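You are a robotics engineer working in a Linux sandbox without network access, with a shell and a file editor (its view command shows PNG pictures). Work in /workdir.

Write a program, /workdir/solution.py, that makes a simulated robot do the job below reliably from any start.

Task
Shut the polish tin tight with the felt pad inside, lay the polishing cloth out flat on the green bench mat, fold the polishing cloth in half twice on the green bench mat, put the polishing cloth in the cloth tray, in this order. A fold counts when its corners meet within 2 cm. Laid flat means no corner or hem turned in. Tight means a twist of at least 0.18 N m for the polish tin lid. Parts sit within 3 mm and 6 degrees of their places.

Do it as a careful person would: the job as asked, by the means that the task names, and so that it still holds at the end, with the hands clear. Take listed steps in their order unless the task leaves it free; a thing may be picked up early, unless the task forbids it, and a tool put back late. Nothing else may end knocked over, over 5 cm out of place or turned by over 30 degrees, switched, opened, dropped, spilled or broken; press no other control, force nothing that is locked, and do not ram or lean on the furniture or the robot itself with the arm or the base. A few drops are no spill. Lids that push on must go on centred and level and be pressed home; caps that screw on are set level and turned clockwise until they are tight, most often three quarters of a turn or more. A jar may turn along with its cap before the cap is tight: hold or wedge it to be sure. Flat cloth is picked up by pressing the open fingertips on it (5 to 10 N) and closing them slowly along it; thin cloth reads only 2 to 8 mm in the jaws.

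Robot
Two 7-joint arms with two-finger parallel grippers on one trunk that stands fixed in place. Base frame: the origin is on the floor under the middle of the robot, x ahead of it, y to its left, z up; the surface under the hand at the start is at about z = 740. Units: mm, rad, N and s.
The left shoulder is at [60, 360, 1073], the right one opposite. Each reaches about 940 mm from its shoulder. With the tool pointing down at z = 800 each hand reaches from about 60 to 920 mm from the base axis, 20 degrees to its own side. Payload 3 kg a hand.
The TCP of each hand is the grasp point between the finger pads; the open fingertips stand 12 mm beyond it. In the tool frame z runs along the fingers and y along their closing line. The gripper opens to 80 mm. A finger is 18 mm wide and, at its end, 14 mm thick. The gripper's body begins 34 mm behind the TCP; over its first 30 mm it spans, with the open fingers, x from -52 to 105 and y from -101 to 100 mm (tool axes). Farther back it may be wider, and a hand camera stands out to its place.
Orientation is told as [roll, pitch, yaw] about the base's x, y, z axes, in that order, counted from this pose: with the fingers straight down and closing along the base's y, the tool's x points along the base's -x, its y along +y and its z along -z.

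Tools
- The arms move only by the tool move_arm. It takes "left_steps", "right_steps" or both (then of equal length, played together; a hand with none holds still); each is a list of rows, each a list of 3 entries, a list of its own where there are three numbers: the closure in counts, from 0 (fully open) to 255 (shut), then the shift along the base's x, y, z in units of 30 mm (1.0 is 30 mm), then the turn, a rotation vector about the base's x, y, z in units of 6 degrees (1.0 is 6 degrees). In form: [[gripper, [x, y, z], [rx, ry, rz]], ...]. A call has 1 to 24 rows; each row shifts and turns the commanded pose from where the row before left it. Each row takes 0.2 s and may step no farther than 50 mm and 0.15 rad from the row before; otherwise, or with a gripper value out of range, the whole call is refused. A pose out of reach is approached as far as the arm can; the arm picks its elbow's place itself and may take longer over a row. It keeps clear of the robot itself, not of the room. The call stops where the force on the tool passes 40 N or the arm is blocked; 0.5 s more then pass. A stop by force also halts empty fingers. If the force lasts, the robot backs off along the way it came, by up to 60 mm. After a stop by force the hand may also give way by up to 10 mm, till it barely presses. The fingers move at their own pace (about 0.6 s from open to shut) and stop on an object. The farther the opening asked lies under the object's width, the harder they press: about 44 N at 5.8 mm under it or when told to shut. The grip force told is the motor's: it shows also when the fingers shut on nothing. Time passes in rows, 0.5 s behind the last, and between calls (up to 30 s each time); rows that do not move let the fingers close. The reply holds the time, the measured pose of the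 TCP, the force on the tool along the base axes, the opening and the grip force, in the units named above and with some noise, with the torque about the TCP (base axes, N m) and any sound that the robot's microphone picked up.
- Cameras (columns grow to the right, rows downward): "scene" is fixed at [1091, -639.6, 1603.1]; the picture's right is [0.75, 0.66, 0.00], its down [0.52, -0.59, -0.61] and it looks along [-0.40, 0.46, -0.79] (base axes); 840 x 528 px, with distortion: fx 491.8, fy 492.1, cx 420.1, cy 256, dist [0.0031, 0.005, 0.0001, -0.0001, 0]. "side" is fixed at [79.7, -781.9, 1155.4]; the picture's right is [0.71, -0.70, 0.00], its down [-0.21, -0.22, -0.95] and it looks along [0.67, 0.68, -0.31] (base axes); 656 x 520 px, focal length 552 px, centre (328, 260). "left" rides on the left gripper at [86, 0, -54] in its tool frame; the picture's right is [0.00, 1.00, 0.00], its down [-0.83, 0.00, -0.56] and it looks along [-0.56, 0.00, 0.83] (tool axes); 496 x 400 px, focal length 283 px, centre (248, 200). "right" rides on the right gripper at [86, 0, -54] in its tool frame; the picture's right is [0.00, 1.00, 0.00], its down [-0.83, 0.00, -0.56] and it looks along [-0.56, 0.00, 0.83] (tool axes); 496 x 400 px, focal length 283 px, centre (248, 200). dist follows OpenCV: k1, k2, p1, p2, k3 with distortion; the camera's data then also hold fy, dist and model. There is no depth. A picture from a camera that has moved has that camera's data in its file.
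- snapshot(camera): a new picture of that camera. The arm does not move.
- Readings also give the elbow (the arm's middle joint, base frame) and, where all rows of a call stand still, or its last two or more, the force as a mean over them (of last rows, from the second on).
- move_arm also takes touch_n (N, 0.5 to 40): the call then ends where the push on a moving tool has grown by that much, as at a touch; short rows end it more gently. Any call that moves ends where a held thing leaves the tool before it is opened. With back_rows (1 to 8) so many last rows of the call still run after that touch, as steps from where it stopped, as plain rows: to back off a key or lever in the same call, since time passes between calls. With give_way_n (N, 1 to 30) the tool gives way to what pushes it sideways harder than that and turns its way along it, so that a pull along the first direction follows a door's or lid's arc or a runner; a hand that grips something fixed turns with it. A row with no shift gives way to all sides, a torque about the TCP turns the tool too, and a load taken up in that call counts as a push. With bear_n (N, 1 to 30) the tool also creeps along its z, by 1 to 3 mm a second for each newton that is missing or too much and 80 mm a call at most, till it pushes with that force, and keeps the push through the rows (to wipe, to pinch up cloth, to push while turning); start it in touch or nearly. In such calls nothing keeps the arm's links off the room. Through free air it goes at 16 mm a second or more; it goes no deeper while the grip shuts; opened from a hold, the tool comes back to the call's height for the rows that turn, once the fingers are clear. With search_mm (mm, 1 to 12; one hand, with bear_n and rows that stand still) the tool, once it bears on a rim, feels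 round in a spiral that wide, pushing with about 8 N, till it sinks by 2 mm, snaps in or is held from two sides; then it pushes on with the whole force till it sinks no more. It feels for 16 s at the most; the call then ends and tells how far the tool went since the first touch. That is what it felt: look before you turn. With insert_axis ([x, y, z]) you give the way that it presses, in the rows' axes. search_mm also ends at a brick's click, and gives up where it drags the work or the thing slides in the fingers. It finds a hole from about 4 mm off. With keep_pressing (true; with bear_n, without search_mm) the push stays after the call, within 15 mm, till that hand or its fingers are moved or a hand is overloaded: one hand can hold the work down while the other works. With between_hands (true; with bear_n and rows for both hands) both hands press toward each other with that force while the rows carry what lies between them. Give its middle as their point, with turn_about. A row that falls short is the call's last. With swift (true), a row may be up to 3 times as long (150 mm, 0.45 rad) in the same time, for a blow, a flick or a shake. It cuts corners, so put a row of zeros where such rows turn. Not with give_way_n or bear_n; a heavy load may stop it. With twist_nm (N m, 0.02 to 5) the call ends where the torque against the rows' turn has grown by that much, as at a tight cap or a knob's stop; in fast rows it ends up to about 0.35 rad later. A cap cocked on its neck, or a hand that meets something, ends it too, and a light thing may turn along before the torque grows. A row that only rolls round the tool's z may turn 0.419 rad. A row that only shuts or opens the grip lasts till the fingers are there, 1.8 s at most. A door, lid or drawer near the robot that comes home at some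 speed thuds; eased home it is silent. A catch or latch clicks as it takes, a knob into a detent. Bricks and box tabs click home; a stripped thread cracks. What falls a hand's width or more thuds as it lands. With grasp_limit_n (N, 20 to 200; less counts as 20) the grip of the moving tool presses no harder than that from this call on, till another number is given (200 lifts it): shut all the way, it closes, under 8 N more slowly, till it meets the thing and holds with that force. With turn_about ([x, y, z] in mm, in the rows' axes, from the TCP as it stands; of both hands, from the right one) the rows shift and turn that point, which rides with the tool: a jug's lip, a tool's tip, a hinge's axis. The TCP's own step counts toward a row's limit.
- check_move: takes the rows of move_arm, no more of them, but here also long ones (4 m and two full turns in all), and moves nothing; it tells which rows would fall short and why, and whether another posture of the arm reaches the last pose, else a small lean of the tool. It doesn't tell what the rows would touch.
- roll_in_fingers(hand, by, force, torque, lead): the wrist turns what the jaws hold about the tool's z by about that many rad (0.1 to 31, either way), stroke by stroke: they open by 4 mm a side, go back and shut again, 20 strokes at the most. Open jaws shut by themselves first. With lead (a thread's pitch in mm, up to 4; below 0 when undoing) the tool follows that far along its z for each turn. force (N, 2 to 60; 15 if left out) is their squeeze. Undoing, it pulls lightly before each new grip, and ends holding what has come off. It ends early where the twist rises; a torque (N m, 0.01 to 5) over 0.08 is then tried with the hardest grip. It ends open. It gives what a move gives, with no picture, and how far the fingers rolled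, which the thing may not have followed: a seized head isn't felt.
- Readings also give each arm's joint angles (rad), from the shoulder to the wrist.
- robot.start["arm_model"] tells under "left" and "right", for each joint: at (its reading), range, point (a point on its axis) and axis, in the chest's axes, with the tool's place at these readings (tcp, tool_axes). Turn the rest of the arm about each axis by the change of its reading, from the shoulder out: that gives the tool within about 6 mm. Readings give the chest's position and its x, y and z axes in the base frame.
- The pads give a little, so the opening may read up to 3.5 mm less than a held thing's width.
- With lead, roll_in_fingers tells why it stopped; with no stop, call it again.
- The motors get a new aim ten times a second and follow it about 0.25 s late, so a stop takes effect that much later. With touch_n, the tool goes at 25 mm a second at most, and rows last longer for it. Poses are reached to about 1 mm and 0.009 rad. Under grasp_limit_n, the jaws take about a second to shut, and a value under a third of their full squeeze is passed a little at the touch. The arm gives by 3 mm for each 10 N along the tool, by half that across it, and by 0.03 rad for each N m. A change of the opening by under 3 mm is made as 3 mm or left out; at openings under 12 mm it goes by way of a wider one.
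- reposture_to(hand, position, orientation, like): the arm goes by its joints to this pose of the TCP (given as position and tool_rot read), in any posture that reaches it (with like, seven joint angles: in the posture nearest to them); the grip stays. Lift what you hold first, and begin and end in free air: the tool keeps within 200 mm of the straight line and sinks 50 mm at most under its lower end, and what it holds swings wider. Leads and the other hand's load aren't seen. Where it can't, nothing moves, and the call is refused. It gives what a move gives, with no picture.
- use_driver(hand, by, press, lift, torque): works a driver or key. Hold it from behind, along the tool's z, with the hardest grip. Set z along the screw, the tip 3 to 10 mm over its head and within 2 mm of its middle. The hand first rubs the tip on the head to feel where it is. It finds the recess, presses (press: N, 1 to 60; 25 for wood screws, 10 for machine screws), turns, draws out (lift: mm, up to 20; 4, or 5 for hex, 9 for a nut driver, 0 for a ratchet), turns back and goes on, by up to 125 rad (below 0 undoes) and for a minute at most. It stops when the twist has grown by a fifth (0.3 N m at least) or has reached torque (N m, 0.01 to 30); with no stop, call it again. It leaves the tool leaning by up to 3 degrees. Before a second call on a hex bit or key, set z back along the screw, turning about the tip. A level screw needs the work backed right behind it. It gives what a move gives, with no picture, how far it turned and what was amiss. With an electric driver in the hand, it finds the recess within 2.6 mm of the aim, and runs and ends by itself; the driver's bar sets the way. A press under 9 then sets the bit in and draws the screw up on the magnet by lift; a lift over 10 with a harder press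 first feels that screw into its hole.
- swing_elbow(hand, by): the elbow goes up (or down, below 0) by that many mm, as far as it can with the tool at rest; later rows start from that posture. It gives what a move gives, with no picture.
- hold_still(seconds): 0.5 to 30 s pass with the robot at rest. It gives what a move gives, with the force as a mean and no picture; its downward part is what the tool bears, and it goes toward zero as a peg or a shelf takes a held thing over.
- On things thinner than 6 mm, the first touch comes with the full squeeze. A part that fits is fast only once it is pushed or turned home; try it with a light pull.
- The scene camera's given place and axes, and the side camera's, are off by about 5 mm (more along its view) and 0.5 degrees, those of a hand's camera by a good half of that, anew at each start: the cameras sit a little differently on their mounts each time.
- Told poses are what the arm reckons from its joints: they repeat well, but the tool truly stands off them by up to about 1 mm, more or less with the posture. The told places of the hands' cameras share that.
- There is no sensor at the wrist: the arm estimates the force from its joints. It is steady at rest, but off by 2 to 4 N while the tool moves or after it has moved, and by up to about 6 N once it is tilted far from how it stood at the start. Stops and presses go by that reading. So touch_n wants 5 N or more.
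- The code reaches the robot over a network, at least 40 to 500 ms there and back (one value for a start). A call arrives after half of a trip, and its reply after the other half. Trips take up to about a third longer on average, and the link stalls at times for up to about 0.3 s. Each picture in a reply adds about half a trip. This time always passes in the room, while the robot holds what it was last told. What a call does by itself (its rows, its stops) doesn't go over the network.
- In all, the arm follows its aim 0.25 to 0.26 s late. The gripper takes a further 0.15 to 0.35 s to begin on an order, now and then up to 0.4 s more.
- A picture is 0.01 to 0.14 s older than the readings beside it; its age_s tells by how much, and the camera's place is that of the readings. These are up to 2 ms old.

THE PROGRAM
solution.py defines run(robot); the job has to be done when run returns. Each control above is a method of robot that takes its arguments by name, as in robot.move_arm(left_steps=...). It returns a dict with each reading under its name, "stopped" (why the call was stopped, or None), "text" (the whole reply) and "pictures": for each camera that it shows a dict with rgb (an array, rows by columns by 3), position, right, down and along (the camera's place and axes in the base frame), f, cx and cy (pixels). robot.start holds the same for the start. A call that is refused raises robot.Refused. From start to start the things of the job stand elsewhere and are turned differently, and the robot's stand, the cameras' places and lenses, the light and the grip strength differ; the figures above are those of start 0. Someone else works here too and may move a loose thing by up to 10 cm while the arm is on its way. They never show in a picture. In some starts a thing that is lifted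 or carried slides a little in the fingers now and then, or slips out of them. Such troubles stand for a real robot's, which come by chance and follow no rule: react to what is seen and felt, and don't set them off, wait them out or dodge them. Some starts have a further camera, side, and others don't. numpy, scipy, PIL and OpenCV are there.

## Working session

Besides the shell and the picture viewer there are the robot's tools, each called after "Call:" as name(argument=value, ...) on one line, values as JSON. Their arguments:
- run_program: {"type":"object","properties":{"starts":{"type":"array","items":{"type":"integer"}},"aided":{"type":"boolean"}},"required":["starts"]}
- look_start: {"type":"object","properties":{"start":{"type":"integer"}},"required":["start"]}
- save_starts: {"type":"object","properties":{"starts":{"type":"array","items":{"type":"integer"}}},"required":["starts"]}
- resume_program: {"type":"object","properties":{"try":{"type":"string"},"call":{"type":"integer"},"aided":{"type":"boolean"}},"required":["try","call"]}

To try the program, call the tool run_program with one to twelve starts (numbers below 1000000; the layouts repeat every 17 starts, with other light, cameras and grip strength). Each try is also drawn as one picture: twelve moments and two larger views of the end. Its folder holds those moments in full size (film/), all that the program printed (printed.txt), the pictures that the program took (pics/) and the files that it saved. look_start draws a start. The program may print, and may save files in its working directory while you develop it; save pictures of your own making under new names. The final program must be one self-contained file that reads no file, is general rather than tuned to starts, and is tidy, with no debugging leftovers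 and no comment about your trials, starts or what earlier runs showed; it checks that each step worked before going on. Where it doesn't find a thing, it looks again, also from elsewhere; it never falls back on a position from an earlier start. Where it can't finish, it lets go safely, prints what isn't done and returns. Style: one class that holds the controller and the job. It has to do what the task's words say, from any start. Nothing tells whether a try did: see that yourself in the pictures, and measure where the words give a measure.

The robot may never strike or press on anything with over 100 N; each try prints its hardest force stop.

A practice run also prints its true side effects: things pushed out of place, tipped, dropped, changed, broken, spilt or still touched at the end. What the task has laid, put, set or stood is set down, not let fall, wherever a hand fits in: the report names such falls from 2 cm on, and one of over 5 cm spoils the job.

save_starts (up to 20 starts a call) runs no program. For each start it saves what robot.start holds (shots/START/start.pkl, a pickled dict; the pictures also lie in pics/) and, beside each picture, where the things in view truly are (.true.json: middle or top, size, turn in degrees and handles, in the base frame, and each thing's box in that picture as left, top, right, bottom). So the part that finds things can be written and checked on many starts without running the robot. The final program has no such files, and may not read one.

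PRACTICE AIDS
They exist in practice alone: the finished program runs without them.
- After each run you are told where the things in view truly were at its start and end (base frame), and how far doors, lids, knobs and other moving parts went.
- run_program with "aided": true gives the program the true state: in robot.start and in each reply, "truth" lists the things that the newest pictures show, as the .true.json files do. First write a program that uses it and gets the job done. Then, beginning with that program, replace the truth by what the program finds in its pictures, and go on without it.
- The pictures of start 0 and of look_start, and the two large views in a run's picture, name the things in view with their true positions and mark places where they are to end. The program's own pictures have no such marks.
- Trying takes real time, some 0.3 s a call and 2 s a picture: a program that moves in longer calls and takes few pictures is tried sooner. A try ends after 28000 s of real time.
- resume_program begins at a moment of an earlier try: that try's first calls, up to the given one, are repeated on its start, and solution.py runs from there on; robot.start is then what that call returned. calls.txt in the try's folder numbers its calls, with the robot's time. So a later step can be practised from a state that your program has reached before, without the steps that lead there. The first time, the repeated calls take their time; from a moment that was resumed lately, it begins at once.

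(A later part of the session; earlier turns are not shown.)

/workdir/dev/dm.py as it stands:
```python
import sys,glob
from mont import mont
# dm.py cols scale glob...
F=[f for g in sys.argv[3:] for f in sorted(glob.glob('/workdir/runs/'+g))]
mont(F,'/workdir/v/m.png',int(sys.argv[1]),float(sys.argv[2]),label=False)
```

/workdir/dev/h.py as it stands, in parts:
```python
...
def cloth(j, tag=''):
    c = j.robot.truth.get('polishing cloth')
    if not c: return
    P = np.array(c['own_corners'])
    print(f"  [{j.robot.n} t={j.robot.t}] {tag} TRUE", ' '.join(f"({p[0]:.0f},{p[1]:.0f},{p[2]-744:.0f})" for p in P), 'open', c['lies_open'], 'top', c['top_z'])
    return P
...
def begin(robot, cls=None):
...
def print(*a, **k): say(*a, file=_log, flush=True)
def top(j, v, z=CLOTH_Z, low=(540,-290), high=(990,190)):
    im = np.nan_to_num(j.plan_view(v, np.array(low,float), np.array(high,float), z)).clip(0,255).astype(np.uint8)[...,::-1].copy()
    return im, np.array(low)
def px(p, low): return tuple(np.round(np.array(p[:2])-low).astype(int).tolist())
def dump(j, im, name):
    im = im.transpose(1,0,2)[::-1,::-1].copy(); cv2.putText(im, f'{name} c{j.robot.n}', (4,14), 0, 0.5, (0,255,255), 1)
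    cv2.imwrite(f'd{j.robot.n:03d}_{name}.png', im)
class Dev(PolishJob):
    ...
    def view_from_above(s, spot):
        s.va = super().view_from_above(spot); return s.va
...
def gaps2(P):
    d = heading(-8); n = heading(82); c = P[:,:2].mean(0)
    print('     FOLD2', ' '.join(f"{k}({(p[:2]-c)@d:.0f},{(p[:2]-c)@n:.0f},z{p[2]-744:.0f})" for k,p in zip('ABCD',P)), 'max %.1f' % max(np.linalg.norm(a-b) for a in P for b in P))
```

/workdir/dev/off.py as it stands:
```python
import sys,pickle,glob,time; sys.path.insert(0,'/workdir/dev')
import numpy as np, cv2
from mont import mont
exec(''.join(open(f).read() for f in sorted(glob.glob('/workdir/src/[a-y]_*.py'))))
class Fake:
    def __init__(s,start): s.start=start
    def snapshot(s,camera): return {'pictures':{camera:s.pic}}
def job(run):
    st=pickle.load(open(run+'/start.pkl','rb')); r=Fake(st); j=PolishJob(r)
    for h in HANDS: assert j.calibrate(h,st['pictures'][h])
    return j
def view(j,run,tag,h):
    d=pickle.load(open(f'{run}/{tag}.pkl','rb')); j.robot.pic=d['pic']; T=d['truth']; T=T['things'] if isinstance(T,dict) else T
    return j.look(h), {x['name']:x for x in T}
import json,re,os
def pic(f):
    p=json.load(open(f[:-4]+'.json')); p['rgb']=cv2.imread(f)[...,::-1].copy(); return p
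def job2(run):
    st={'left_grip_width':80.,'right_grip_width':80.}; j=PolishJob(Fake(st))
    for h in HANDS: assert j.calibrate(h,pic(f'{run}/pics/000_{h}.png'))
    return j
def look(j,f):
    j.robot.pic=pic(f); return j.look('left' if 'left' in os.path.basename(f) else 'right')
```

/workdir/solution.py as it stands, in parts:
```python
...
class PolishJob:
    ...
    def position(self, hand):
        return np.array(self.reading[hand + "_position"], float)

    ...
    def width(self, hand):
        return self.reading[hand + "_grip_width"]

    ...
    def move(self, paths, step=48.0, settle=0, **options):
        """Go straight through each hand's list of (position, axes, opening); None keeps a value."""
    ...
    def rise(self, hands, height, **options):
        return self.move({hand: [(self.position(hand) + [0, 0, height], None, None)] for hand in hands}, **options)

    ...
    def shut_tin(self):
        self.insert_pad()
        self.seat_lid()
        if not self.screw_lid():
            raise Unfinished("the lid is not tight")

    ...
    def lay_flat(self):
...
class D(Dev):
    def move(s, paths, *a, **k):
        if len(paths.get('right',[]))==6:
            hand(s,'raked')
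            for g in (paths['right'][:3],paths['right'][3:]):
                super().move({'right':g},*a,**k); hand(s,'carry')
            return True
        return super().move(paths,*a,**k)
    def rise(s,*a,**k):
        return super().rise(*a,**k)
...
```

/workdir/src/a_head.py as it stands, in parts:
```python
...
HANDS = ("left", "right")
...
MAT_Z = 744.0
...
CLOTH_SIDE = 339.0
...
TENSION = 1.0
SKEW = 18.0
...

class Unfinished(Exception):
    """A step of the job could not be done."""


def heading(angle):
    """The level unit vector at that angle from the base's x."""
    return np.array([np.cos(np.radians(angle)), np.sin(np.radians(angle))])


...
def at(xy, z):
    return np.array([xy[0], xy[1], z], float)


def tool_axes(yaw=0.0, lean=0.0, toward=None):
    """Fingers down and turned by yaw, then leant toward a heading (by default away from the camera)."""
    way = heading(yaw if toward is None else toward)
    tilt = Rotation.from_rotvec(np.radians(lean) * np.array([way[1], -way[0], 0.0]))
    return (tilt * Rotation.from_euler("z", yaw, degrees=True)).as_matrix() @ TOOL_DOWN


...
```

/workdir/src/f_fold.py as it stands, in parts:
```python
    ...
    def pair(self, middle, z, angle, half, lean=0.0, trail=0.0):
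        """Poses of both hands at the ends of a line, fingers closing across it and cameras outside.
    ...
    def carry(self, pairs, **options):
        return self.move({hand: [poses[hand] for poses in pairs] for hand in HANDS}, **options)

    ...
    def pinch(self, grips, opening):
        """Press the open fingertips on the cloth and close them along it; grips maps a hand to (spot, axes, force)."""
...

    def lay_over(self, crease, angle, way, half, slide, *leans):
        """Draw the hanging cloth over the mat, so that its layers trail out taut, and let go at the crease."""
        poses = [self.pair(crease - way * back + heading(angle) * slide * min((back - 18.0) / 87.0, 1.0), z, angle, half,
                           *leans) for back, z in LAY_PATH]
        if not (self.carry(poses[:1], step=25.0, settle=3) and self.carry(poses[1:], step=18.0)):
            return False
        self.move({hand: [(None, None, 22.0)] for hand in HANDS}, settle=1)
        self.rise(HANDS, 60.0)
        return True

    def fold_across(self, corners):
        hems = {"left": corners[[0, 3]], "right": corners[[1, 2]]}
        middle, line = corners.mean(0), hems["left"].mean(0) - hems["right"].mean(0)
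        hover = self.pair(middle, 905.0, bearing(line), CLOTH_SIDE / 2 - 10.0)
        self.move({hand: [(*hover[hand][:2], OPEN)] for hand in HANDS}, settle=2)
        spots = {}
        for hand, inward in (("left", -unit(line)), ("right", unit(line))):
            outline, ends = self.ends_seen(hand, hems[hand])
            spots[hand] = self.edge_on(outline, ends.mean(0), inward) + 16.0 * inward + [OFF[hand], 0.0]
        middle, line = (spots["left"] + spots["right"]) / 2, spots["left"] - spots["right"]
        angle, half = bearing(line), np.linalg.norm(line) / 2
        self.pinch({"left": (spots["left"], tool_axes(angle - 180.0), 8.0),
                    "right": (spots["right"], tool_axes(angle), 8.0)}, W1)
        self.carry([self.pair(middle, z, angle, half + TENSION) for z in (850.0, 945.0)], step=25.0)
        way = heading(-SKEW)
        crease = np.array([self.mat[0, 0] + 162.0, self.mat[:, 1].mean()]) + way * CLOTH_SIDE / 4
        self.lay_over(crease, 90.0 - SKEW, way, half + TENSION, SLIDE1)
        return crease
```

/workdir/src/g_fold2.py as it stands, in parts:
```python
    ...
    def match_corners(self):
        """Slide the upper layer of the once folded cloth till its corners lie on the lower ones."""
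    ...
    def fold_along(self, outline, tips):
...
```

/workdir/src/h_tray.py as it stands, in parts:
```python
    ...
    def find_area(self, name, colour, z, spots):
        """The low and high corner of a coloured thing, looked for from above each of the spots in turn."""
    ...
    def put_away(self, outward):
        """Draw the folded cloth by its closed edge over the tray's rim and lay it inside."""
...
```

```bash
cd /workdir; cat src/g_fold2.py src/h_tray.py; cat dev/var.sh dev/h.py dev/e61.py dev/e69.py dev/f2.sh dev/lastn.sh dev/tin.sh
```

```text
    def peer_at(self, targets):
        """Close, slanting pictures of the cloth; targets maps a hand to (spot, heading to look along)."""
        paths = {hand: [self.parked(hand)] for hand in HANDS}
        for hand, (spot, way) in targets.items():
            axes = tool_axes(bearing(way), 12.0)
            camera = at(spot, CLOTH_Z) - 150.0 * axes @ CAMERA_AXES[2]
            paths[hand] = [(camera - axes @ CAMERA_PLACE, axes, OPEN)]
        self.move(paths, settle=2)
        return {hand: self.look(hand) for hand in targets}

    def layer_edges(self, view, spot, inward, length):
        """How far inward of a spot the cloth begins, and how much farther an upper layer's dark edge lies (or 0)."""
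        depths, sides = np.arange(-25.0, 50.0, 0.25), np.arange(-length / 2, length / 2 + 0.1, 1.0)
        spots = spot + depths[None, :, None] * inward + sides[:, None, None] * np.array([-inward[1], inward[0]])
        rgb = np.nan_to_num(self.colours(view, spots, CLOTH_Z))
        begins = (np.cumsum(self.painted(rgb, "yellow"), axis=1) > 4).argmax(1) - 4
        shade = np.log(cv2.GaussianBlur(rgb[..., 0], (0, 0), sigmaX=1.2, sigmaY=1.0) + 5.0)
        valley = np.minimum(np.roll(shade, 6, axis=1), np.roll(shade, -6, axis=1)) - shade
        gaps, slopes = np.meshgrid(np.arange(2.0, 25.0, 0.25), np.arange(-0.16, 0.161, 0.01))
        hem = np.polyval(np.polyfit(sides, depths[begins], 1), sides)
        lines = hem + gaps[..., None] + slopes[..., None] * sides
        darkness = map_coordinates(valley, np.broadcast_arrays(np.arange(len(sides)), (lines - depths[0]) * 4), order=1)
        darkness = darkness.clip(-0.1, 0.1).mean(2)
        self.dark = darkness.max()
        return hem.mean(), gaps.flat[darkness.argmax()] * (darkness.max() > 0.02)

    def folded_corners(self, way):
        """The outline of the folded cloth and its corners: near left, near right, far right, far left."""
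        outline = self.patch([self.view_from_above(self.mat.mean(0))], "yellow", CLOTH_Z)
        diagonals = DIAGONALS @ [way, [-way[1], way[0]]]
        return outline, outline[(outline @ diagonals.T).argmax(0)].astype(float)

    def match_corners(self):
        """Slide the upper layer of the once folded cloth till its corners lie on the lower ones."""
        for attempt in range(5):
            outline, tips = self.folded_corners(heading(-SKEW))
            side = unit(tips[3] - tips[2])
            way = np.array([side[1], -side[0]])
            ends = {"left": (tips[0], tips[3], -side), "right": (tips[1], tips[2], side)}
            views = self.peer_at({hand: (tip, way + inward) for hand, (tip, _, inward) in ends.items()})
            aside, short = np.zeros(2), {}
            for hand, (tip, end, inward) in ends.items():
                aside += inward * self.layer_edges(views[hand], tip + 28.0 * way, inward, 26.0)[1]
                short[hand] = self.layer_edges(views[hand], tip + 28.0 * inward, way, 26.0)[1] or min(
                    CLOTH_SIDE - 2.0 * (end - tip) @ way, 0.0)
            print("  match", "aside", aside @ side, "short", short)
            if np.linalg.norm(aside) < 4.0 + attempt and all(-14.0 < gap < 7.0 + attempt for gap in short.values()):
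                return outline, tips
            strokes = {}
            for hand, (tip, end, inward) in ends.items():
                shift = -aside - 5.0 * unit(aside) - way * (short[hand] + 3.0) * (not -14.0 < short[hand] < 4.0)
                start = (end - 70.0 * way if shift @ way > 0 else tip + (max(short[hand], 0.0) + 22.0) * way)
                start = start + inward * (22.0 + max(aside @ inward, 0.0))
                strokes[hand] = (start, start + shift)
            self.drag(strokes)
        raise Unfinished("the corners of the first fold do not meet")

    def fold_along(self, outline, tips):
        hem, back = tips[:2].mean(0), tips[2:].mean(0)
        way = unit(back - hem)
        side = np.array([-way[1], way[0]])
        stations = [np.mean([self.edge_on(outline, spot + sign * CLOTH_SIDE / 2 * side, side) for sign in (-1, 1)], 0)
                    for spot in (hem + 40.0 * way, back - 40.0 * way)]
        print("  MID edge-tips", (stations[0] - hem) @ side, (stations[1] - back) @ side)
        hem = hem + side * ((stations[0] - hem) @ side + LEAD[0])
        back = back + side * ((stations[1] - back) @ side + LEAD[1])
        back = self.edge_on(outline, back, way) - INSET * way
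        way = unit(back - hem)
        for _ in range(3):
            view = self.peer_at({"left": (hem, way)})["left"]
            edges = np.array([self.layer_edges(view, hem + aside * side, way, 30.0) for aside in (-26.0, 26.0)])
            lower, upper = edges[:, 0].max(), edges.sum(1).min()
            print("  edges", edges.ravel())
            if upper - lower > 10.5:
                break
            start = hem + way * (upper + 16.0)
            self.drag({"left": (start, start + way * (15.0 - upper + lower))})
        hem = hem + way * (max(lower + 3.5, upper - 8.5) + 3.8)
        middle, half, angle = (hem + back) / 2, np.linalg.norm(back - hem) / 2, bearing(way) + 180.0
        hover = self.pair(middle, 830.0, angle, half, 24.0)
        self.move({hand: [hover[hand]] for hand in HANDS})
        self.pinch({"left": (hem, hover["left"][1], 9.0), "right": (back, tool_axes(angle), FORCE)}, WR)
        self.carry([self.pair(middle, z, angle, half + TENSION, 24.0, trail) for z, trail in ((810.0, 0.0), (945.0, 15.0))], step=20.0)
        spine = self.mat[0] + [130.0, 60.0]
        self.lay_over(spine, 172.0, heading(262.0), half + TENSION, SLIDE, 24.0, 18.0)
        return spine


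    # ------------------------------------------------------- putting the cloth away

    def find_area(self, name, colour, z, spots):
        """The low and high corner of a coloured thing, looked for from above each of the spots in turn."""
        for spot in spots:
            for _ in range(3):
                outline = self.patch([self.view_from_above(spot)], colour, z)
                if outline is None:
                    break
                area = np.array([outline.min(0), outline.max(0)], float)
                if np.linalg.norm(area.mean(0) - spot) < 50.0:
                    return area
                spot = area.mean(0)
        raise Unfinished(f"the {name} is not found")

    def rake(self, spot, outward, z):
        """Gather all layers at a folded edge: the inner finger stays put while the outer one sweeps the edge in."""
        axes = tool_axes(bearing(outward) + 90.0, 5.0, bearing(-outward))
        place = spot - (RW / 2 - 6.0) * outward - FINGERTIP * axes[:2, 2]
        self.move({"left": [self.parked("left")], "right": [(at(place, 830.0), axes, RW)]})
        self.move({"right": [(at(place, z + 22.0), axes, RW)]}, step=25.0)
        sweep = [(RW * share, at(-RW / 8 * outward, 0.0), STILL) for share in (0.75, 0.5, 0.25, 0.0)]
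        self.play({"right": [(RW, STILL, STILL)] * 7 + sweep + [(0.0, STILL, STILL)]},
                  bear_n=8.0, insert_axis=[0, 0, -1], grasp_limit_n=200)
        self.play({"right": [(0.0, [0, 0, 2.0], STILL)] * 2 + [(0.0, STILL, STILL)] * 3})
        print("  raked", self.width("right"), self.position("right"))
        return 1.2 < self.width("right") < 16.0

    def put_away(self, outward):
        """Draw the folded cloth by its closed edge over the tray's rim and lay it inside."""
        beside = np.array([self.mat[:, 0].mean(), self.mat[0, 1] - 150.0])
        tray = self.find_area("cloth tray", "blue", TRAY_RIM_Z, [beside + [0, shift] for shift in (0, -120, 120)])
        middle = tray.mean(0)
        outline = self.patch([self.view_from_above(self.mat.mean(0) - [50, 80])], "yellow", CLOTH_Z + 3.0)
        along = np.array([-outward[1], outward[0]])
        centre = sum(way * np.percentile(outline @ way, [10, 90]).mean() for way in (outward, along))
        ends = [self.edge_on(outline, centre + CLOTH_SIDE / 4 * outward + aside * along, outward) for aside in (-40, 40)]
        spine, along = np.mean(ends, axis=0), unit(ends[1] - ends[0])
        outward = np.array([along[1], -along[0]])
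        print("  tray", tray.ravel(), "spine", spine, bearing(outward))
        out = heading(bearing(outward) + RA)
        self.rake(spine + RX * along + RO * out, out, MAT_Z)
        start, axes = self.position("right"), tool_axes(RA)
        final = heading(RA - 90.0)
        goal = middle + [RX, -CLOTH_SIDE / 4] + (RO + 6.0 - RW) * final
        way = heading(WAY)
        self.move({"right": [(start + at(5.0 * out, 30.0), tool_axes(bearing(out) + 90.0), None),
                             (at(start[:2] + 40.0 * outward, Z1), None, None),
                             (at(goal - 150.0 * way, Z2), axes, None), (at(goal - 90.0 * way, Z3), None, None),
                             (at(goal - 35.0 * way, 795.0), None, None), (at(goal, 768.0), None, None)]},
                  step=15.0)
        self.play({"right": [(opening, at(3.75 * final, 0.0), STILL) for opening in (7.5, 15.0, 22.5, 30.0)]
                   + [(30.0, STILL, STILL)] * 2})
        self.rise(["right"], 60.0)
        return middle
#!/bin/bash
# var.sh exp start 'A=1;B=2'
cd /workdir/dev; ./m2.sh $1 $2; echo "$3" >> /workdir/solution.py; echo "print('VAR $3')" >> /workdir/solution.py


import pickle, time
np.set_printoptions(precision=1, suppress=True, linewidth=200)
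class Spy:
    def __init__(s, robot):
        s._r = robot; s.start = robot.start; s.Refused = robot.Refused; s.n = 0; s.truth = {}; s.take(robot.start); s.t = 0; s.loud = False
    def take(s, rep):
        T = rep.get('truth')
        if T:
            T = T['things'] if isinstance(T, dict) else T
            for x in T: s.truth[x['name']] = x
    def __getattr__(s, name):
        f = getattr(s._r, name)
        def call(**kw):
            rep = f(**kw); s.n += 1; s.take(rep); s.t = rep.get('time', s.t)
            extra = [l for l in rep['text'].split('\n') if not l.startswith(('left_','right_','time','chest','left joints','right joints','stopped in'))]
            if name == 'move_arm' and (rep['stopped'] or 'out of reach' in rep['text'] or s.loud):
                print(f"  [{s.n}] stop={str(rep['stopped'])[:60]}", *[(h[0], rep[h+'_position'], rep[h+'_force'], rep[h+'_grip_width']) for h in HANDS if h+'_steps' in kw], ' | '.join(extra)[:200].replace('out of reach, approached as far as the arm can','OOR'))
            return rep
        return call
def cloth(j, tag=''):
    c = j.robot.truth.get('polishing cloth')
    if not c: return
    P = np.array(c['own_corners'])
    print(f"  [{j.robot.n} t={j.robot.t}] {tag} TRUE", ' '.join(f"({p[0]:.0f},{p[1]:.0f},{p[2]-744:.0f})" for p in P), 'open', c['lies_open'], 'top', c['top_z'])
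    return P
def keep(name, obj): pickle.dump(obj, open(name + '.pkl', 'wb'))
def begin(robot, cls=None):
    j = (cls or PolishJob)(Spy(robot))
    if robot.start.get('time', 0) < 0.5 and 'pictures' in robot.start and all(h in robot.start['pictures'] for h in HANDS):
        for h in HANDS: j.calibrate(h, robot.start['pictures'][h])
    else:
        for h in HANDS:
            if j.reading[h + '_finger_force'] > 5: j.opening[h] = 0.0
        for h, (m, w) in CAL.items(): j.mount[h], j.white[h] = np.array(m), np.array(w)
    return j
_log = open('log.txt', 'w'); say = print
def print(*a, **k): say(*a, file=_log, flush=True)
def top(j, v, z=CLOTH_Z, low=(540,-290), high=(990,190)):
    im = np.nan_to_num(j.plan_view(v, np.array(low,float), np.array(high,float), z)).clip(0,255).astype(np.uint8)[...,::-1].copy()
    return im, np.array(low)
def px(p, low): return tuple(np.round(np.array(p[:2])-low).astype(int).tolist())
def dump(j, im, name):
    im = im.transpose(1,0,2)[::-1,::-1].copy(); cv2.putText(im, f'{name} c{j.robot.n}', (4,14), 0, 0.5, (0,255,255), 1)
    cv2.imwrite(f'd{j.robot.n:03d}_{name}.png', im)
class Dev(PolishJob):
    def look(s, h):
        s.v = super().look(h); return s.v
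    def view_from_above(s, spot):
        s.va = super().view_from_above(spot); return s.va
    def spreading_strokes(s, o, places, slack):
        st = super().spreading_strokes(o, places, slack); P = cloth(s, 'spread'); c = np.array([q if (q := s.corner(o, p)) is not None else [0,0] for p in places])
        print('     cover %.3f' % (cv2.contourArea(o)/CLOTH_SIDE**2), 'seen-true', (c-P[:,:2]).ravel() if P is not None else c.ravel(), {h[0]: np.r_[a,b-a] for h,(a,b) in st.items()})
        im, low = top(s, s.va)
        for p in c: cv2.circle(im, px(p,low), 3, (255,0,0), 1)
        for p in places: cv2.circle(im, px(p,low), 2, (255,255,255), -1)
        for a,b in st.values(): cv2.arrowedLine(im, px(a,low), px(b,low), (0,0,255), 2)
        dump(s, im, 'spread'); return st
    def pinch(s, grips, *a):
        ok = super().pinch(grips, *a); print('  pinch', ok, [(h, s.width(h)) for h in grips]); return ok
    def lay_over(s, crease, angle, *a):
        P = np.array(s.robot.snapshot(camera='left') and s.robot.truth['polishing cloth']['own_corners']) if s.robot.truth else np.zeros((4,3))
        L = s.position('left'); d = unit((s.position('right') - L)[:2]); n = np.array([-d[1], d[0]])
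        print(f'  [{s.robot.n}] HANG', ' '.join(f"{k}({(p[:2]-L[:2])@d:.0f},{(p[:2]-L[:2])@n:.0f},z{p[2]-744:.0f})" for k,p in zip('ABCD',P)))
        assert super().lay_over(crease, angle, *a)
    def folded_corners(s, way):
        o, t = super().folded_corners(way); P = cloth(s, 'folded'); print('     tips', t.ravel())
        if P is not None and np.linalg.norm(P[0]-P[1]) > 150: gaps(P, way)
        im, low = top(s, s.va); dump(s, im, 'folded'); return o, t
    def ends_seen(s, hand, ends):
        o, e = super().ends_seen(hand, ends); print('  ends', hand, ends.ravel(), e.ravel()); return o, e
def gaps(P, d):
    n = np.array([-d[1], d[0]]); f = lambda a, b: np.array([(P[a,:2]-P[b,:2])@d, (P[a,:2]-P[b,:2])@n])
    print('     T-B', f(0,3), f(1,2))
def survey(j, name, d=None):
    v = j.view_from_above(np.array([765,-50.])); P = cloth(j, name); im, low = top(j, v)
    if P is not None:
        for p, c in zip(P, ((255,0,0),(0,0,255),(255,0,255),(255,255,0))): cv2.circle(im, px(p,low), 2, c, 1)
        if d is not None: gaps(P, d)
    dump(j, im, name); return v
def shot(j, cam, name):
    p = j.robot.snapshot(camera=cam)['pictures'][cam]; im = p['rgb'][...,::-1]
    if cam == 'side': im = im[200:470,130:490]
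    if cam == 'scene': im = im[110:420,300:660]
    cv2.imwrite(f'd{j.robot.n:03d}_{name}.png', cv2.resize(im, None, fx=480/im.shape[1], fy=480/im.shape[1], interpolation=cv2.INTER_AREA))
def gaps2(P):
    d = heading(-8); n = heading(82); c = P[:,:2].mean(0)
    print('     FOLD2', ' '.join(f"{k}({(p[:2]-c)@d:.0f},{(p[:2]-c)@n:.0f},z{p[2]-744:.0f})" for k,p in zip('ABCD',P)), 'max %.1f' % max(np.linalg.norm(a-b) for a in P for b in P))
def run(robot):
    j = begin(robot, Dev)
    o=j.patch([j.view_from_above(np.array([765,-50.]))],'green',MAT_Z); j.mat=np.array([o.min(0),o.max(0)],float)
    c=j.lay_flat(); F=j.fold_across(c)
    j.fold_along(*j.match_corners()); survey(j,'fold2'); gaps2(cloth(j))
def fin(j, c):
    v=j.view_from_above(c); P=cloth(j); im,low=top(j,v,low=(630,-550),high=(900,-280))
    for p, k in zip(P, ((255,0,0),(0,0,255),(255,0,255),(255,255,0))): cv2.circle(im, px(p,low), 2, k, 1)
    dump(j,im,'tray'); gaps2(P)
def hand(j,name,h='right'):
    im=j.look(h)['rgb'].clip(0,255).astype(np.uint8)[...,::-1]; cv2.imwrite(f'd{j.robot.n:03d}_{name}.png', im[100:400,98:398]); gaps2(cloth(j))
class D(Dev):
    def move(s, paths, *a, **k):
        if len(paths.get('right',[]))==6:
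            hand(s,'raked')
            for g in (paths['right'][:3],paths['right'][3:]):
                super().move({'right':g},*a,**k); hand(s,'carry')
            return True
        return super().move(paths,*a,**k)
    def rise(s,*a,**k):
        return super().rise(*a,**k)
def run(robot):
    j = begin(robot, D); j.mat=np.array([[552,-267],[979,168.]]); gaps2(cloth(j))
    fin(j, j.put_away(heading(262)))
#!/bin/bash
# f2.sh [run]: one line a start
n=${1:-$(ls /workdir/runs | tail -1 | cut -c1-3)}
for r in /workdir/runs/${n}_*; do L=$r/log.txt; echo "$(basename $r | cut -c10-) n$(grep -c 'spread TRUE' $L) st$(grep -c 'stop=' $L) m$(grep -c ' match ' $L)$(grep T-B $L | head -1 | tr -s " ")$(grep T-B $L | tail -1 | tr -s ' ') MID$(grep MID $L | awk '{printf "%.1f,%.1f",$3,$4}') p$(grep -c pinched $L) w$(grep "pinched" $L | tail -2 | tr -d "\n" | sed 's/[^0-9. ]//g' | tr -s ' ') $(grep FOLD2 $L | cut -c12- | sed 's/,z[-0-9]*//g' | tr '\n' '|')"; grep -A14 Traceback $r/printed.txt | tail -2; done
#!/bin/bash
# lastn.sh N cols scale : logs and montage of the N newest runs
R=$(ls /workdir/runs | tail -$1); G=""
for r in $R; do echo "== $r"; grep -v "${X:-]  TRUE\|fold2 TRUE}" /workdir/runs/$r/log.txt | sed 's/array//g; s/np.float64//g' | cut -c1-${W:-170}; grep -A14 Traceback /workdir/runs/$r/printed.txt | tail -4; G="$G $r/d*${P:-}.png"; done
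cd /workdir/dev; set -f; [ -n "$2" ] && python dm.py $2 $3 $G; true
#!/bin/bash
n=${1:-$(ls /workdir/runs | tail -1 | cut -c1-3)}
for r in /workdir/runs/${n}_*; do echo "$(basename $r): $(grep -E 'gripped|touch|pressed|turned|total|left the|pad\?|OOR' $r/log.txt | awk '/gripped/{printf "g%s/%s ",$2,$3} /   touch/{gsub(/]/,"");printf "t%s ",$(NF-1)} /pressed \[/{split($0,a,"]"); n=split(a[1],b," "); printf "p%s ",b[n]} /   turned/{printf "r%s%s ",$2,substr($NF,1,1)} /total/{printf "=%d ",$2} /left the/{printf "SLIP "} /OOR/{printf "OOR "} /pad\?/{printf "c%.2f ",$2}')"; grep -A14 Traceback $r/printed.txt | tail -1; done
```

```bash
cd /workdir; ls runs | tail -22 | tr '\n' ' '; echo; for r in runs/092_start40* runs/083_start20*; do echo $r; grep -h "stop=\|pinched" $r/log.txt | cut -c1-260; tail -3 $r/calls.txt | cut -c1-200; done; cat dev/m2.sh; grep -l "held thing" runs/*/log.txt | tr '\n' ' '
```

```text
100_start0 100_start3 100_start9 101_start0 101_start3 101_start9 102_start9 103_start9 104_start1 104_start2 104_start4 104_start5 104_start6 104_start7 105_start46 106_start46 107_start46 108_start46 109_start46 110_start46 111_start46 112_start46 
runs/092_start40
  [13] stop=stopped in row 24 (left hand): the force on the tool passed  ('l', [589.7, 128.3, 756.4], [1.1, -0.4, 0.4], 0.0) stops so far: 1, the hardest at 40 N
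  pinched [2.6, 3.5]
  pinched [2.4, 4.6]
  [105] stop=stopped in row 4 (right hand): the held thing left the tool; ('l', [644.7, -12.7, 813.9], [0.2, 1.0, -0.2], 2.2) ('r', [789.2, -67.7, 812.7], [1.2, -1.3, -0.6], 0.0) stops so far: 1, the hardest at 40 N
110 210.3 s move_arm
111 215.2 s move_arm
112 215.3 s snapshot
runs/083_start20
  [89] stop=stopped in row 3 (right hand): the held thing left the tool; ('l', [644.9, -20.1, 799.0], [0.8, 1.1, -1.2], 2.1) ('r', [780.1, -71.9, 799.0], [-0.4, 0.1, 1.0], 0.0) 
94 184.2 s move_arm
95 190.2 s move_arm
96 190.3 s snapshot
#!/bin/bash
# m2.sh exp.py [start whose calibration a resumed run uses]
cd /workdir/dev
cat /workdir/src/[a-y]_*.py h.py > /workdir/solution.py
python - "$2" >> /workdir/solution.py <<'P'
import sys,glob
from off import *
s=sys.argv[1] or '0'
for r in sorted(glob.glob(f'/workdir/runs/*_start{s}')):
    if os.path.exists(r+'/pics/000_left.png') and os.path.exists(r+'/pics/000_right.png'):
        j=job2(r); print('CAL =',{h:(j.mount[h].tolist(),j.white[h].tolist()) for h in HANDS}); break
P
cat $1 >> /workdir/solution.py
runs/069_start5/log.txt runs/076_start2/log.txt runs/083_start20/log.txt runs/083_start21/log.txt runs/092_start40/log.txt runs/104_start1/log.txt runs/104_start5/log.txt 
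```

```bash
cd /workdir; cp -r src src_bak1; python - <<'P'
import re
p='src/a_head.py'; s=open(p).read()
s=s.replace('''

class Unfinished''','''INSET=12.0;LEAD=(5,1);WR=48.;FORCE=14.;LFORCE=14.;OFF=dict(left=1.5,right=0.);W1=58.;SLIDE=24.;SLIDE1=35.
Z1=805.;Z2=820.;Z3=815.;RW=44.;RX=55;RA=0;RO=0;WAY=-60;GOAL=(-5,-12)


class Unfinished''',1)
open(p,'w').write(s)

p='src/f_fold.py'; s=open(p).read()
s=s.replace('''    def lay_over(self''','''    def put_back(self, grips):
        """Lower the hands to where they took the cloth."""
        self.move({hand: [(at(spot, max(self.position(hand)[2] - 40.0, 766.0)), axes, None), (at(spot, 766.0), axes, None)]
                   for hand, (spot, axes, _) in grips.items()}, step=15.0)

    def let_go(self, hands):
        self.move({hand: [(None, None, 22.0)] for hand in hands}, settle=1)
        self.rise(hands, 60.0)

    def lift_cloth(self, grips, opening, poses):
        """Pinch the cloth with both hands and lift it through the poses; a hand that loses it pinches again."""
        empty = grips
        for _ in range(4):
            if not self.pinch(empty, opening):
                break
            if self.carry(poses, step=20.0):
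                return True
            self.put_back(grips)
            empty = {hand: grip for hand, grip in grips.items() if self.width(hand) < 1.2}
            print("  lost", list(empty))
            if not empty:
                break
        return False

    def lay_over(self''',1)
s=s.replace('''        if not (self.carry(poses[:1], step=25.0, settle=3) and self.carry(poses[1:], step=18.0)):
            return False
        self.move({hand: [(None, None, 22.0)] for hand in HANDS}, settle=1)
        self.rise(HANDS, 60.0)
        return True
''','''        return self.carry(poses[:1], step=25.0, settle=3) and self.carry(poses[1:], step=18.0)
''')
a=s.index('        self.pinch({"left": (spots["left"]')
s=s[:a]+'''        grips = {"left": (spots["left"], tool_axes(angle - 180.0), 8.0), "right": (spots["right"], tool_axes(angle), 8.0)}
        way = heading(-SKEW)
        crease = np.array([self.mat[0, 0] + 162.0, self.mat[:, 1].mean()]) + way * CLOTH_SIDE / 4
        done = (self.lift_cloth(grips, W1, [self.pair(middle, z, angle, half + TENSION) for z in (850.0, 945.0)])
                and self.lay_over(crease, 90.0 - SKEW, way, half + TENSION, SLIDE1))
        if not done:
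            self.put_back(grips)
        self.let_go(HANDS)
        return done
'''
open(p,'w').write(s)

p='src/g_fold2.py'; s=open(p).read()
a=s.index('        self.pinch({"left": (hem')
s=s[:a]+'''        grips = {"left": (hem, hover["left"][1], LFORCE), "right": (back, tool_axes(angle), FORCE)}
        poses = [self.pair(middle, z, angle, half + TENSION, 24.0, trail) for z, trail in ((810.0, 0.0), (945.0, 15.0))]
        done = (self.lift_cloth(grips, WR, poses)
                and self.lay_over(self.mat[0] + [130.0, 60.0], 172.0, heading(262.0), half + TENSION, SLIDE, 24.0, 18.0))
        if not done:
            self.put_back(grips)
        self.let_go(HANDS)
        return done
'''
open(p,'w').write(s)

p='src/h_tray.py'; s=open(p).read()
s=s.replace("goal = middle + [RX, -CLOTH_SIDE / 4]","goal = middle + GOAL + [RX, -CLOTH_SIDE / 4]")
open(p,'w').write(s)
h=open('dev/h.py').read()
h=h.replace("        assert super().lay_over(crease, angle, *a)","        return super().lay_over(crease, angle, *a)")
h+='''
def fin(j, c):
    v=j.view_from_above(c); P=cloth(j); im,low=top(j,v,low=(630,-550),high=(900,-280))
    for p, k in zip(P, ((255,0,0),(0,0,255),(255,0,255),(255,255,0))): cv2.circle(im, px(p,low), 2, k, 1)
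    dump(j,im,'tray'); gaps2(P)
def fin2(j, name='fold2'):
    v=j.view_from_above(np.array([700,-120.])); P=cloth(j); im,low=top(j,v,low=(565,-255),high=(835,15))
    for p, k in zip(P, ((255,0,0),(0,0,255),(255,0,255),(255,255,0))): cv2.circle(im, px(p,low), 2, k, 1)
    dump(j,im,name); gaps2(P)
'''
open('dev/h.py','w').write(h)
P
cat > dev/e70.py <<'P'
def run(robot):
    j = begin(robot, Dev)
    j.mat = j.find_area('mat','green',MAT_Z,[np.array([750.,0])]); print('mat', j.mat.ravel())
    j.shut_tin()
    c=j.lay_flat(); assert j.fold_across(c)
    assert j.fold_along(*j.match_corners()); fin2(j)
    fin(j, j.put_away(heading(262)))
P
dev/var.sh e70.py 0 'X=0'; python -c "import ast;ast.parse(open('/workdir/solution.py').read())"
```

```text
(no output)
```

Call:
run_program(starts=[49,50,51,52,53,54], aided=true)

```text
start 49: the program ran to its end; ended at 356 s after 189 calls; force stops 1, the hardest at 40 N; side effects: none; picture: runs/113_start49/film.png
truly, at the start (base frame, mm): polish tin middle [726.0, 248.0, 760.0], turned -79.0 degrees; felt pad middle [793.0, 366.0, 746.0], turned -71.0 degrees; polish tin lid middle [855.0, 244.0, 746.0], turned -110.0 degrees; polishing cloth middle [765.0, -29.0, 759.0], its own corners [[660.0, 30.0, 745.0], [696.0, -147.0, 745.0], [853.0, -96.0, 745.0], [822.0, 88.0, 745.0]], 33% lying open; green bench mat top [765.0, -50.0, 744.0], turned -90.0 degrees; cloth tray top [765.0, -415.0, 744.0], turned -90.0 degrees; cloth tray middle [765.0, -415.0, 755.0], turned -90.0 degrees
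truly, at the end (base frame, mm): polish tin middle [735.0, 244.0, 760.0], turned -102.0 degrees; felt pad middle [736.0, 244.0, 773.0], turned -94.0 degrees; polish tin lid middle [735.0, 244.0, 776.0], turned -141.0 degrees; polishing cloth middle [770.0, -410.0, 749.0], its own corners [[700.0, -318.0, 750.0], [690.0, -325.0, 746.0], [704.0, -321.0, 747.0], [702.0, -317.0, 748.0]], 27% lying open; green bench mat top [765.0, -50.0, 744.0], turned -90.0 degrees; cloth tray top [765.0, -415.0, 744.0], turned -90.0 degrees; cloth tray middle [765.0, -415.0, 755.0], turned -90.0 degrees

start 50: the program ran to its end; ended at 342 s after 179 calls; force stops 2, the hardest at 40 N; side effects: none; picture: runs/113_start50/film.png
truly, at the start (base frame, mm): polish tin middle [696.0, 284.0, 760.0], turned -88.0 degrees; felt pad middle [760.0, 358.0, 746.0], turned -83.0 degrees; polish tin lid middle [804.0, 241.0, 746.0], turned -113.0 degrees; polishing cloth middle [765.0, -29.0, 759.0], its own corners [[660.0, 30.0, 745.0], [696.0, -147.0, 745.0], [853.0, -96.0, 745.0], [822.0, 88.0, 745.0]], 33% lying open; green bench mat top [765.0, -50.0, 744.0], turned -90.0 degrees; cloth tray top [765.0, -415.0, 744.0], turned -90.0 degrees; cloth tray middle [765.0, -415.0, 755.0], turned -90.0 degrees
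truly, at the end (base frame, mm): polish tin middle [672.0, 207.0, 760.0], turned 175.0 degrees; felt pad middle [671.0, 207.0, 773.0], turned -173.0 degrees; polish tin lid middle [672.0, 207.0, 776.0], turned 147.0 degrees; polishing cloth middle [767.0, -415.0, 749.0], its own corners [[692.0, -324.0, 750.0], [682.0, -341.0, 745.0], [692.0, -330.0, 747.0], [699.0, -326.0, 747.0]], 26% lying open; green bench mat top [765.0, -50.0, 744.0], turned -90.0 degrees; cloth tray top [765.0, -415.0, 744.0], turned -90.0 degrees; cloth tray middle [765.0, -415.0, 755.0], turned -90.0 degrees

start 51: the program ran to its end; ended at 352 s after 185 calls; force stops 2, the hardest at 40 N; side effects: none; picture: runs/113_start51/film.png
truly, at the start (base frame, mm): polish tin middle [675.0, 250.0, 760.0], turned -78.0 degrees; felt pad middle [795.0, 379.0, 746.0], turned -65.0 degrees; polish tin lid middle [816.0, 239.0, 746.0], turned -101.0 degrees; polishing cloth middle [765.0, -29.0, 759.0], its own corners [[660.0, 30.0, 745.0], [696.0, -147.0, 745.0], [853.0, -97.0, 745.0], [822.0, 87.0, 745.0]], 33% lying open; green bench mat top [765.0, -50.0, 744.0], turned -90.0 degrees; cloth tray top [765.0, -415.0, 744.0], turned -90.0 degrees; cloth tray middle [765.0, -415.0, 755.0], turned -90.0 degrees
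truly, at the end (base frame, mm): polish tin middle [693.0, 249.0, 760.0], turned -84.0 degrees; felt pad middle [694.0, 249.0, 773.0], turned -72.0 degrees; polish tin lid middle [693.0, 249.0, 776.0], turned -114.0 degrees; polishing cloth middle [758.0, -423.0, 748.0], its own corners [[675.0, -339.0, 749.0], [669.0, -355.0, 746.0], [673.0, -353.0, 747.0], [681.0, -336.0, 746.0]], 26% lying open; green bench mat top [765.0, -50.0, 744.0], turned -90.0 degrees; cloth tray top [765.0, -415.0, 744.0], turned -90.0 degrees; cloth tray middle [765.0, -415.0, 755.0], turned -90.0 degrees

start 52: the program ran to its end; ended at 362 s after 199 calls; force stops 0; side effects: none; picture: runs/113_start52/film.png
truly, at the start (base frame, mm): polish tin middle [687.0, 235.0, 760.0], turned -112.0 degrees; felt pad middle [807.0, 321.0, 746.0], turned -122.0 degrees; polish tin lid middle [805.0, 237.0, 746.0], turned -76.0 degrees; polishing cloth middle [765.0, -29.0, 759.0], its own corners [[660.0, 30.0, 745.0], [696.0, -147.0, 745.0], [853.0, -96.0, 745.0], [822.0, 88.0, 745.0]], 33% lying open; green bench mat top [765.0, -50.0, 744.0], turned -90.0 degrees; cloth tray top [765.0, -415.0, 744.0], turned -90.0 degrees; cloth tray middle [765.0, -415.0, 755.0], turned -90.0 degrees
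truly, at the end (base frame, mm): polish tin middle [695.0, 234.0, 760.0], turned -122.0 degrees; felt pad middle [697.0, 233.0, 773.0], turned -133.0 degrees; polish tin lid middle [695.0, 234.0, 776.0], turned -94.0 degrees; polishing cloth middle [764.0, -422.0, 749.0], its own corners [[680.0, -335.0, 748.0], [682.0, -348.0, 745.0], [680.0, -363.0, 747.0], [679.0, -335.0, 745.0]], 25% lying open; green bench mat top [765.0, -50.0, 744.0], turned -90.0 degrees; cloth tray top [765.0, -415.0, 744.0], turned -90.0 degrees; cloth tray middle [765.0, -415.0, 755.0], turned -90.0 degrees

start 53: the program ran to its end; ended at 423 s after 233 calls; force stops 3, the hardest at 40 N; side effects: none; picture: runs/113_start53/film.png
truly, at the start (base frame, mm): polish tin middle [633.0, 241.0, 760.0], turned -107.0 degrees; felt pad middle [719.0, 248.0, 746.0], turned -114.0 degrees; polish tin lid middle [827.0, 230.0, 746.0], turned -102.0 degrees; polishing cloth middle [765.0, -29.0, 759.0], its own corners [[660.0, 30.0, 745.0], [696.0, -147.0, 745.0], [853.0, -96.0, 745.0], [822.0, 88.0, 745.0]], 33% lying open; green bench mat top [765.0, -50.0, 744.0], turned -90.0 degrees; cloth tray top [765.0, -415.0, 744.0], turned -90.0 degrees; cloth tray middle [765.0, -415.0, 755.0], turned -90.0 degrees; scrap tray middle [735.0, 890.0, 757.0], turned -90.0 degrees
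truly, at the end (base frame, mm): polish tin middle [664.0, 338.0, 760.0], turned -112.0 degrees; felt pad middle [665.0, 337.0, 773.0], turned -124.0 degrees; polish tin lid middle [664.0, 338.0, 776.0], turned -119.0 degrees; polishing cloth middle [755.0, -421.0, 748.0], its own corners [[667.0, -340.0, 750.0], [670.0, -345.0, 746.0], [678.0, -344.0, 746.0], [675.0, -339.0, 748.0]], 26% lying open; green bench mat top [765.0, -50.0, 744.0], turned -90.0 degrees; cloth tray top [765.0, -415.0, 744.0], turned -90.0 degrees; cloth tray middle [765.0, -415.0, 755.0], turned -90.0 degrees

start 54: the program ran to its end; ended at 499 s after 221 calls; force stops 2, the hardest at 40 N; side effects: none; picture: runs/113_start54/film.png
truly, at the start (base frame, mm): polish tin middle [674.0, 214.0, 760.0], turned -89.0 degrees; felt pad middle [747.0, 285.0, 746.0], turned -83.0 degrees; polish tin lid middle [827.0, 219.0, 746.0], turned -91.0 degrees; polishing cloth middle [765.0, -29.0, 759.0], its own corners [[660.0, 30.0, 745.0], [696.0, -147.0, 745.0], [853.0, -96.0, 745.0], [822.0, 88.0, 745.0]], 33% lying open; green bench mat top [765.0, -50.0, 744.0], turned -90.0 degrees; cloth tray top [765.0, -415.0, 744.0], turned -90.0 degrees; cloth tray middle [765.0, -415.0, 755.0], turned -90.0 degrees
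truly, at the end (base frame, mm): polish tin middle [755.0, 211.0, 760.0], turned -122.0 degrees; felt pad middle [758.0, 210.0, 773.0], turned -110.0 degrees; polish tin lid middle [755.0, 211.0, 776.0], turned -125.0 degrees; polishing cloth middle [762.0, -419.0, 750.0], its own corners [[681.0, -329.0, 746.0], [666.0, -353.0, 745.0], [689.0, -348.0, 746.0], [689.0, -331.0, 745.0]], 25% lying open; green bench mat top [765.0, -50.0, 744.0], turned -90.0 degrees; cloth tray top [765.0, -415.0, 744.0], turned -90.0 degrees; cloth tray middle [765.0, -415.0, 755.0], turned -90.0 degrees
```

```bash
cd /workdir; dev/tin.sh; dev/f2.sh; X='.' P='[2y]' dev/lastn.sh 6 6 1 >/dev/null
```

```text
113_start49: g40.5/0 t792.7 c0.98 g56.8/10 g56.8/0 t795. p792.7 p789.1 r190F r120F r71T r5T r4T =389 
113_start50: g40.6/0 t792.5 c1.05 g56.8/0 t794.9 p789.3 r190F r120F r120F r27T r0T r3T =460 
113_start51: g41.1/0 t792.9 c1.05 g56.8/0 t788.3 p788.2 r190F r120F r6T r34F r16T r1T r1T =368 
113_start52: g40.6/0 t792.2 c1.08 g57.1/0 t792.7 p791.1 p787.6 r190F r120F r57T r5T r4T =376 OOR 
113_start53: g40.7/0 t792.7 c1.05 g57.0/3 g57.0/0 t791.8 p787.8 r190F r38T r34F r100T r9T r1T =372 
113_start54: g40.7/0 t793. c1.05 g56.6/3 g57.0/0 t794.1 p788.3 r190F r120F r74T r5T r3T =391 
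49 n8 st6 m2 T-B [-0.3 7.3] [-6.3 6.4] T-B [-0.6 -1.3] [-4.8 -1.5] MID-0.4,-3.3 p2 w 1.9 2.9 4.4 2.4 A(-2,6) B(-5,-8) C(6,-1) D(1,4) max 14.8|A(1,2) B(-8,-6) C(5,-0) D(3,4) max 14.6|
50 n7 st7 m2 T-B [-1.5 7.9] [-6.9 5.1] T-B [-1.9 -0.6] [-4.4 -2.5] MID-1.4,-4.5 p2 w 2.9 2.9 4.1 7.2 A(-2,5) B(-4,-9) C(4,1) D(2,3) max 16.3|A(-0,6) B(-8,-12) C(1,0) D(7,5) max 22.8|
51 n8 st8 m2 T-B [-6.6 7.3] [-3.8 5.1] T-B [-6. -0.9] [-3.8 -1.2] MID-1.4,-4.1 p2 w 2.7 3.1 3.1 6.8 A(-2,14) B(-3,-14) C(1,-10) D(4,10) max 27.3|A(-0,7) B(-4,-10) C(-0,-7) D(5,11) max 22.5|
52 n10 st6 m2 T-B [-4.7 7.9] [-4.4 3.8] T-B [-3.5 1. ] [-4.4 -2.5] MID-0.7,-4.6 p2 w 3.0 2.6 2.3 6.3 A(4,17) B(1,-6) C(-1,-21) D(-4,9) max 38.3|A(-2,10) B(2,-2) C(2,-18) D(-3,10) max 28.1|
53 n14 st9 m2 T-B [-4.7 7.9] [-5. 5.7] T-B [-6.3 -3.1] [-2.6 -5. ] MID0.1,-2.8 p2 w 3.0 3.0 2.6 8.1 A(-4,5) B(-0,-6) C(4,-1) D(0,2) max 11.9|A(-6,1) B(-2,-3) C(6,-1) D(2,3) max 12.4|
54 n13 st7 m3 T-B [-4.7 4.8] [-4.7 4.8] T-B [-5.7 4.5] [-5.3 3.5] MID-1.1,-1.5 p2 w 2.7 2.7 2.3 2.3 A(-3,14) B(-9,-23) C(9,-2) D(3,12) max 37.7|A(-2,11) B(-13,-15) C(9,-7) D(6,10) max 31.8|
```

View /workdir/v/m.png

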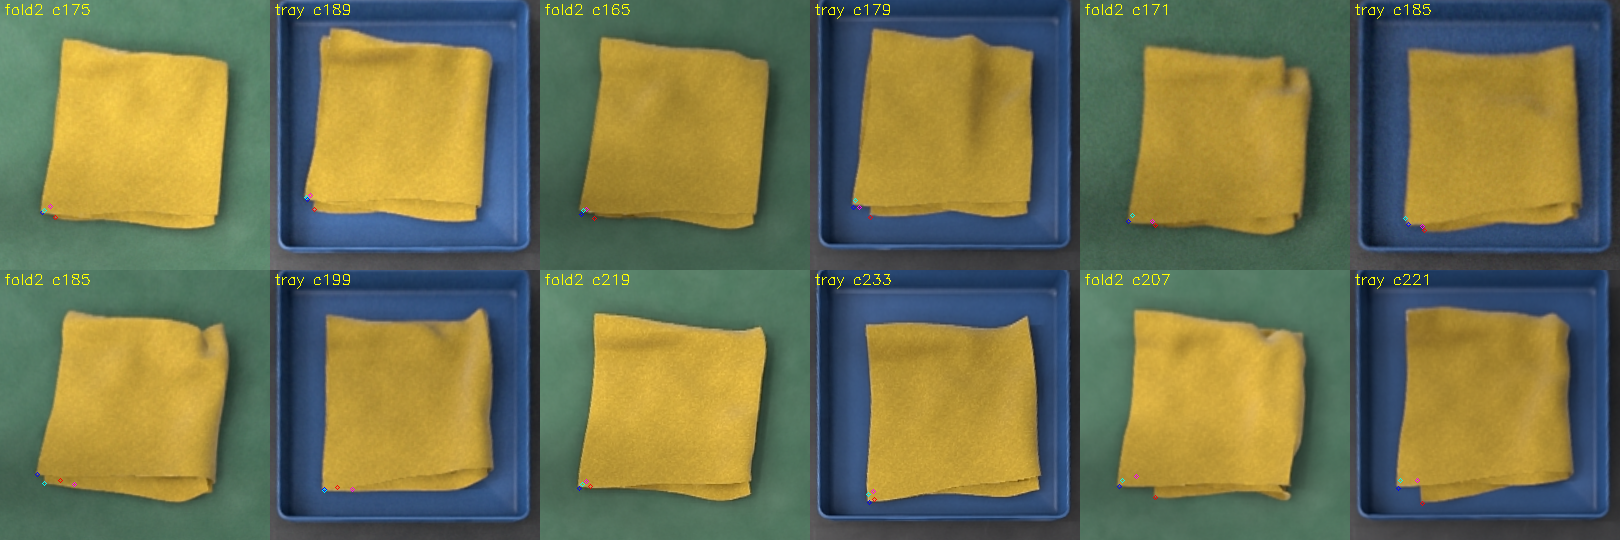

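```bash
cd /workdir; for r in runs/113_*; do echo $r $(grep HANG $r/log.txt | tail -1) $(grep -A1 "edges" $r/log.txt | grep edges | tail -1) $(grep FOLD2 $r/log.txt | head -1 | sed 's/,z[-0-9]*//g'); done; grep -n "MID" -A32 runs/113_start52/log.txt | cut -c1-200 | grep -v TRUE; cat runs/113_start52/printed.txt | tail -5; ls runs/113_start52
```

```text
runs/113_start49 [169] HANG A(9,-2,z35) B(9,-8,z37) C(16,-9,z34) D(10,-8,z32) edges [-7.6 12.8 -8.6 16. ] FOLD2 A(-2,6) B(-5,-8) C(6,-1) D(1,4) max 14.8
runs/113_start50 [159] HANG A(7,19,z35) B(5,2,z35) C(9,4,z33) D(9,6,z33) edges [-12.4 15. -13.7 17.5] FOLD2 A(-2,5) B(-4,-9) C(4,1) D(2,3) max 16.3
runs/113_start51 [165] HANG A(0,21,z38) B(10,-5,z37) C(13,-3,z34) D(10,5,z33) edges [ -9.1 15.2 -11.1 18.2] FOLD2 A(-2,14) B(-3,-14) C(1,-10) D(4,10) max 27.3
runs/113_start52 [179] HANG A(11,31,z30) B(15,-16,z34) C(7,-7,z44) D(2,19,z34) edges [-7.8 13. -9.3 16.2] FOLD2 A(4,17) B(1,-6) C(-1,-21) D(-4,9) max 38.3
runs/113_start53 [213] HANG A(-12,33,z40) B(4,-5,z29) C(0,8,z31) D(-4,22,z32) edges [-7.6 13.2 -7.3 15.5] FOLD2 A(-4,5) B(-0,-6) C(4,-1) D(0,2) max 11.9
runs/113_start54 [201] HANG A(4,29,z36) B(1,-21,z50) C(14,-18,z33) D(9,18,z33) edges [-6.1 14.2 -7.5 16.2] FOLD2 A(-3,14) B(-9,-23) C(9,-2) D(3,12) max 37.7
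58:  MID edge-tips -0.6925146618822329 -4.602661755982553
59-  edges [-7.8 13.  -9.3 16.2]
60-  lack [14.6 12.2] [761.1 760.6]
61-  lack [-3.3  7.9] [760.3 758.7]
62-  lack [9.8 0.7] [760.5 758.6]
63-  lack [-2.9  2.9] [760.3 758.6]
64-  lack [-4.6 -1. ] [760.3 758.5]
65-  lack [1.4 1.1] [760.3 758.6]
66-  pinched [2.3, 6.3]
67-  pinch True [('left', 2.3), ('right', 6.3)]
68-  [179] HANG A(11,31,z30) B(15,-16,z34) C(7,-7,z44) D(2,19,z34)
70-     FOLD2 A(4,17,z2) B(1,-6,z1) C(-1,-21,z3) D(-4,9,z1) max 38.3
71-  tray [ 646. -533.  883. -297.] spine [ 683.9 -205.6] -97.05124105580565
72-  raked 5.0 [ 742.3 -175.8  760.9]
74-     FOLD2 A(-2,10,z4) B(2,-2,z1) C(2,-18,z3) D(-3,10,z1) max 28.1
calls.txt
d086_spread.png
d093_spread.png
d100_spread.png
d107_spread.png
d112_spread.png
d117_spread.png
d122_spread.png
d127_spread.png
d132_spread.png
d137_spread.png
d154_folded.png
d162_folded.png
d185_fold2.png
d199_tray.png
film
film.png
log.txt
pics
printed.txt
solution.py
```

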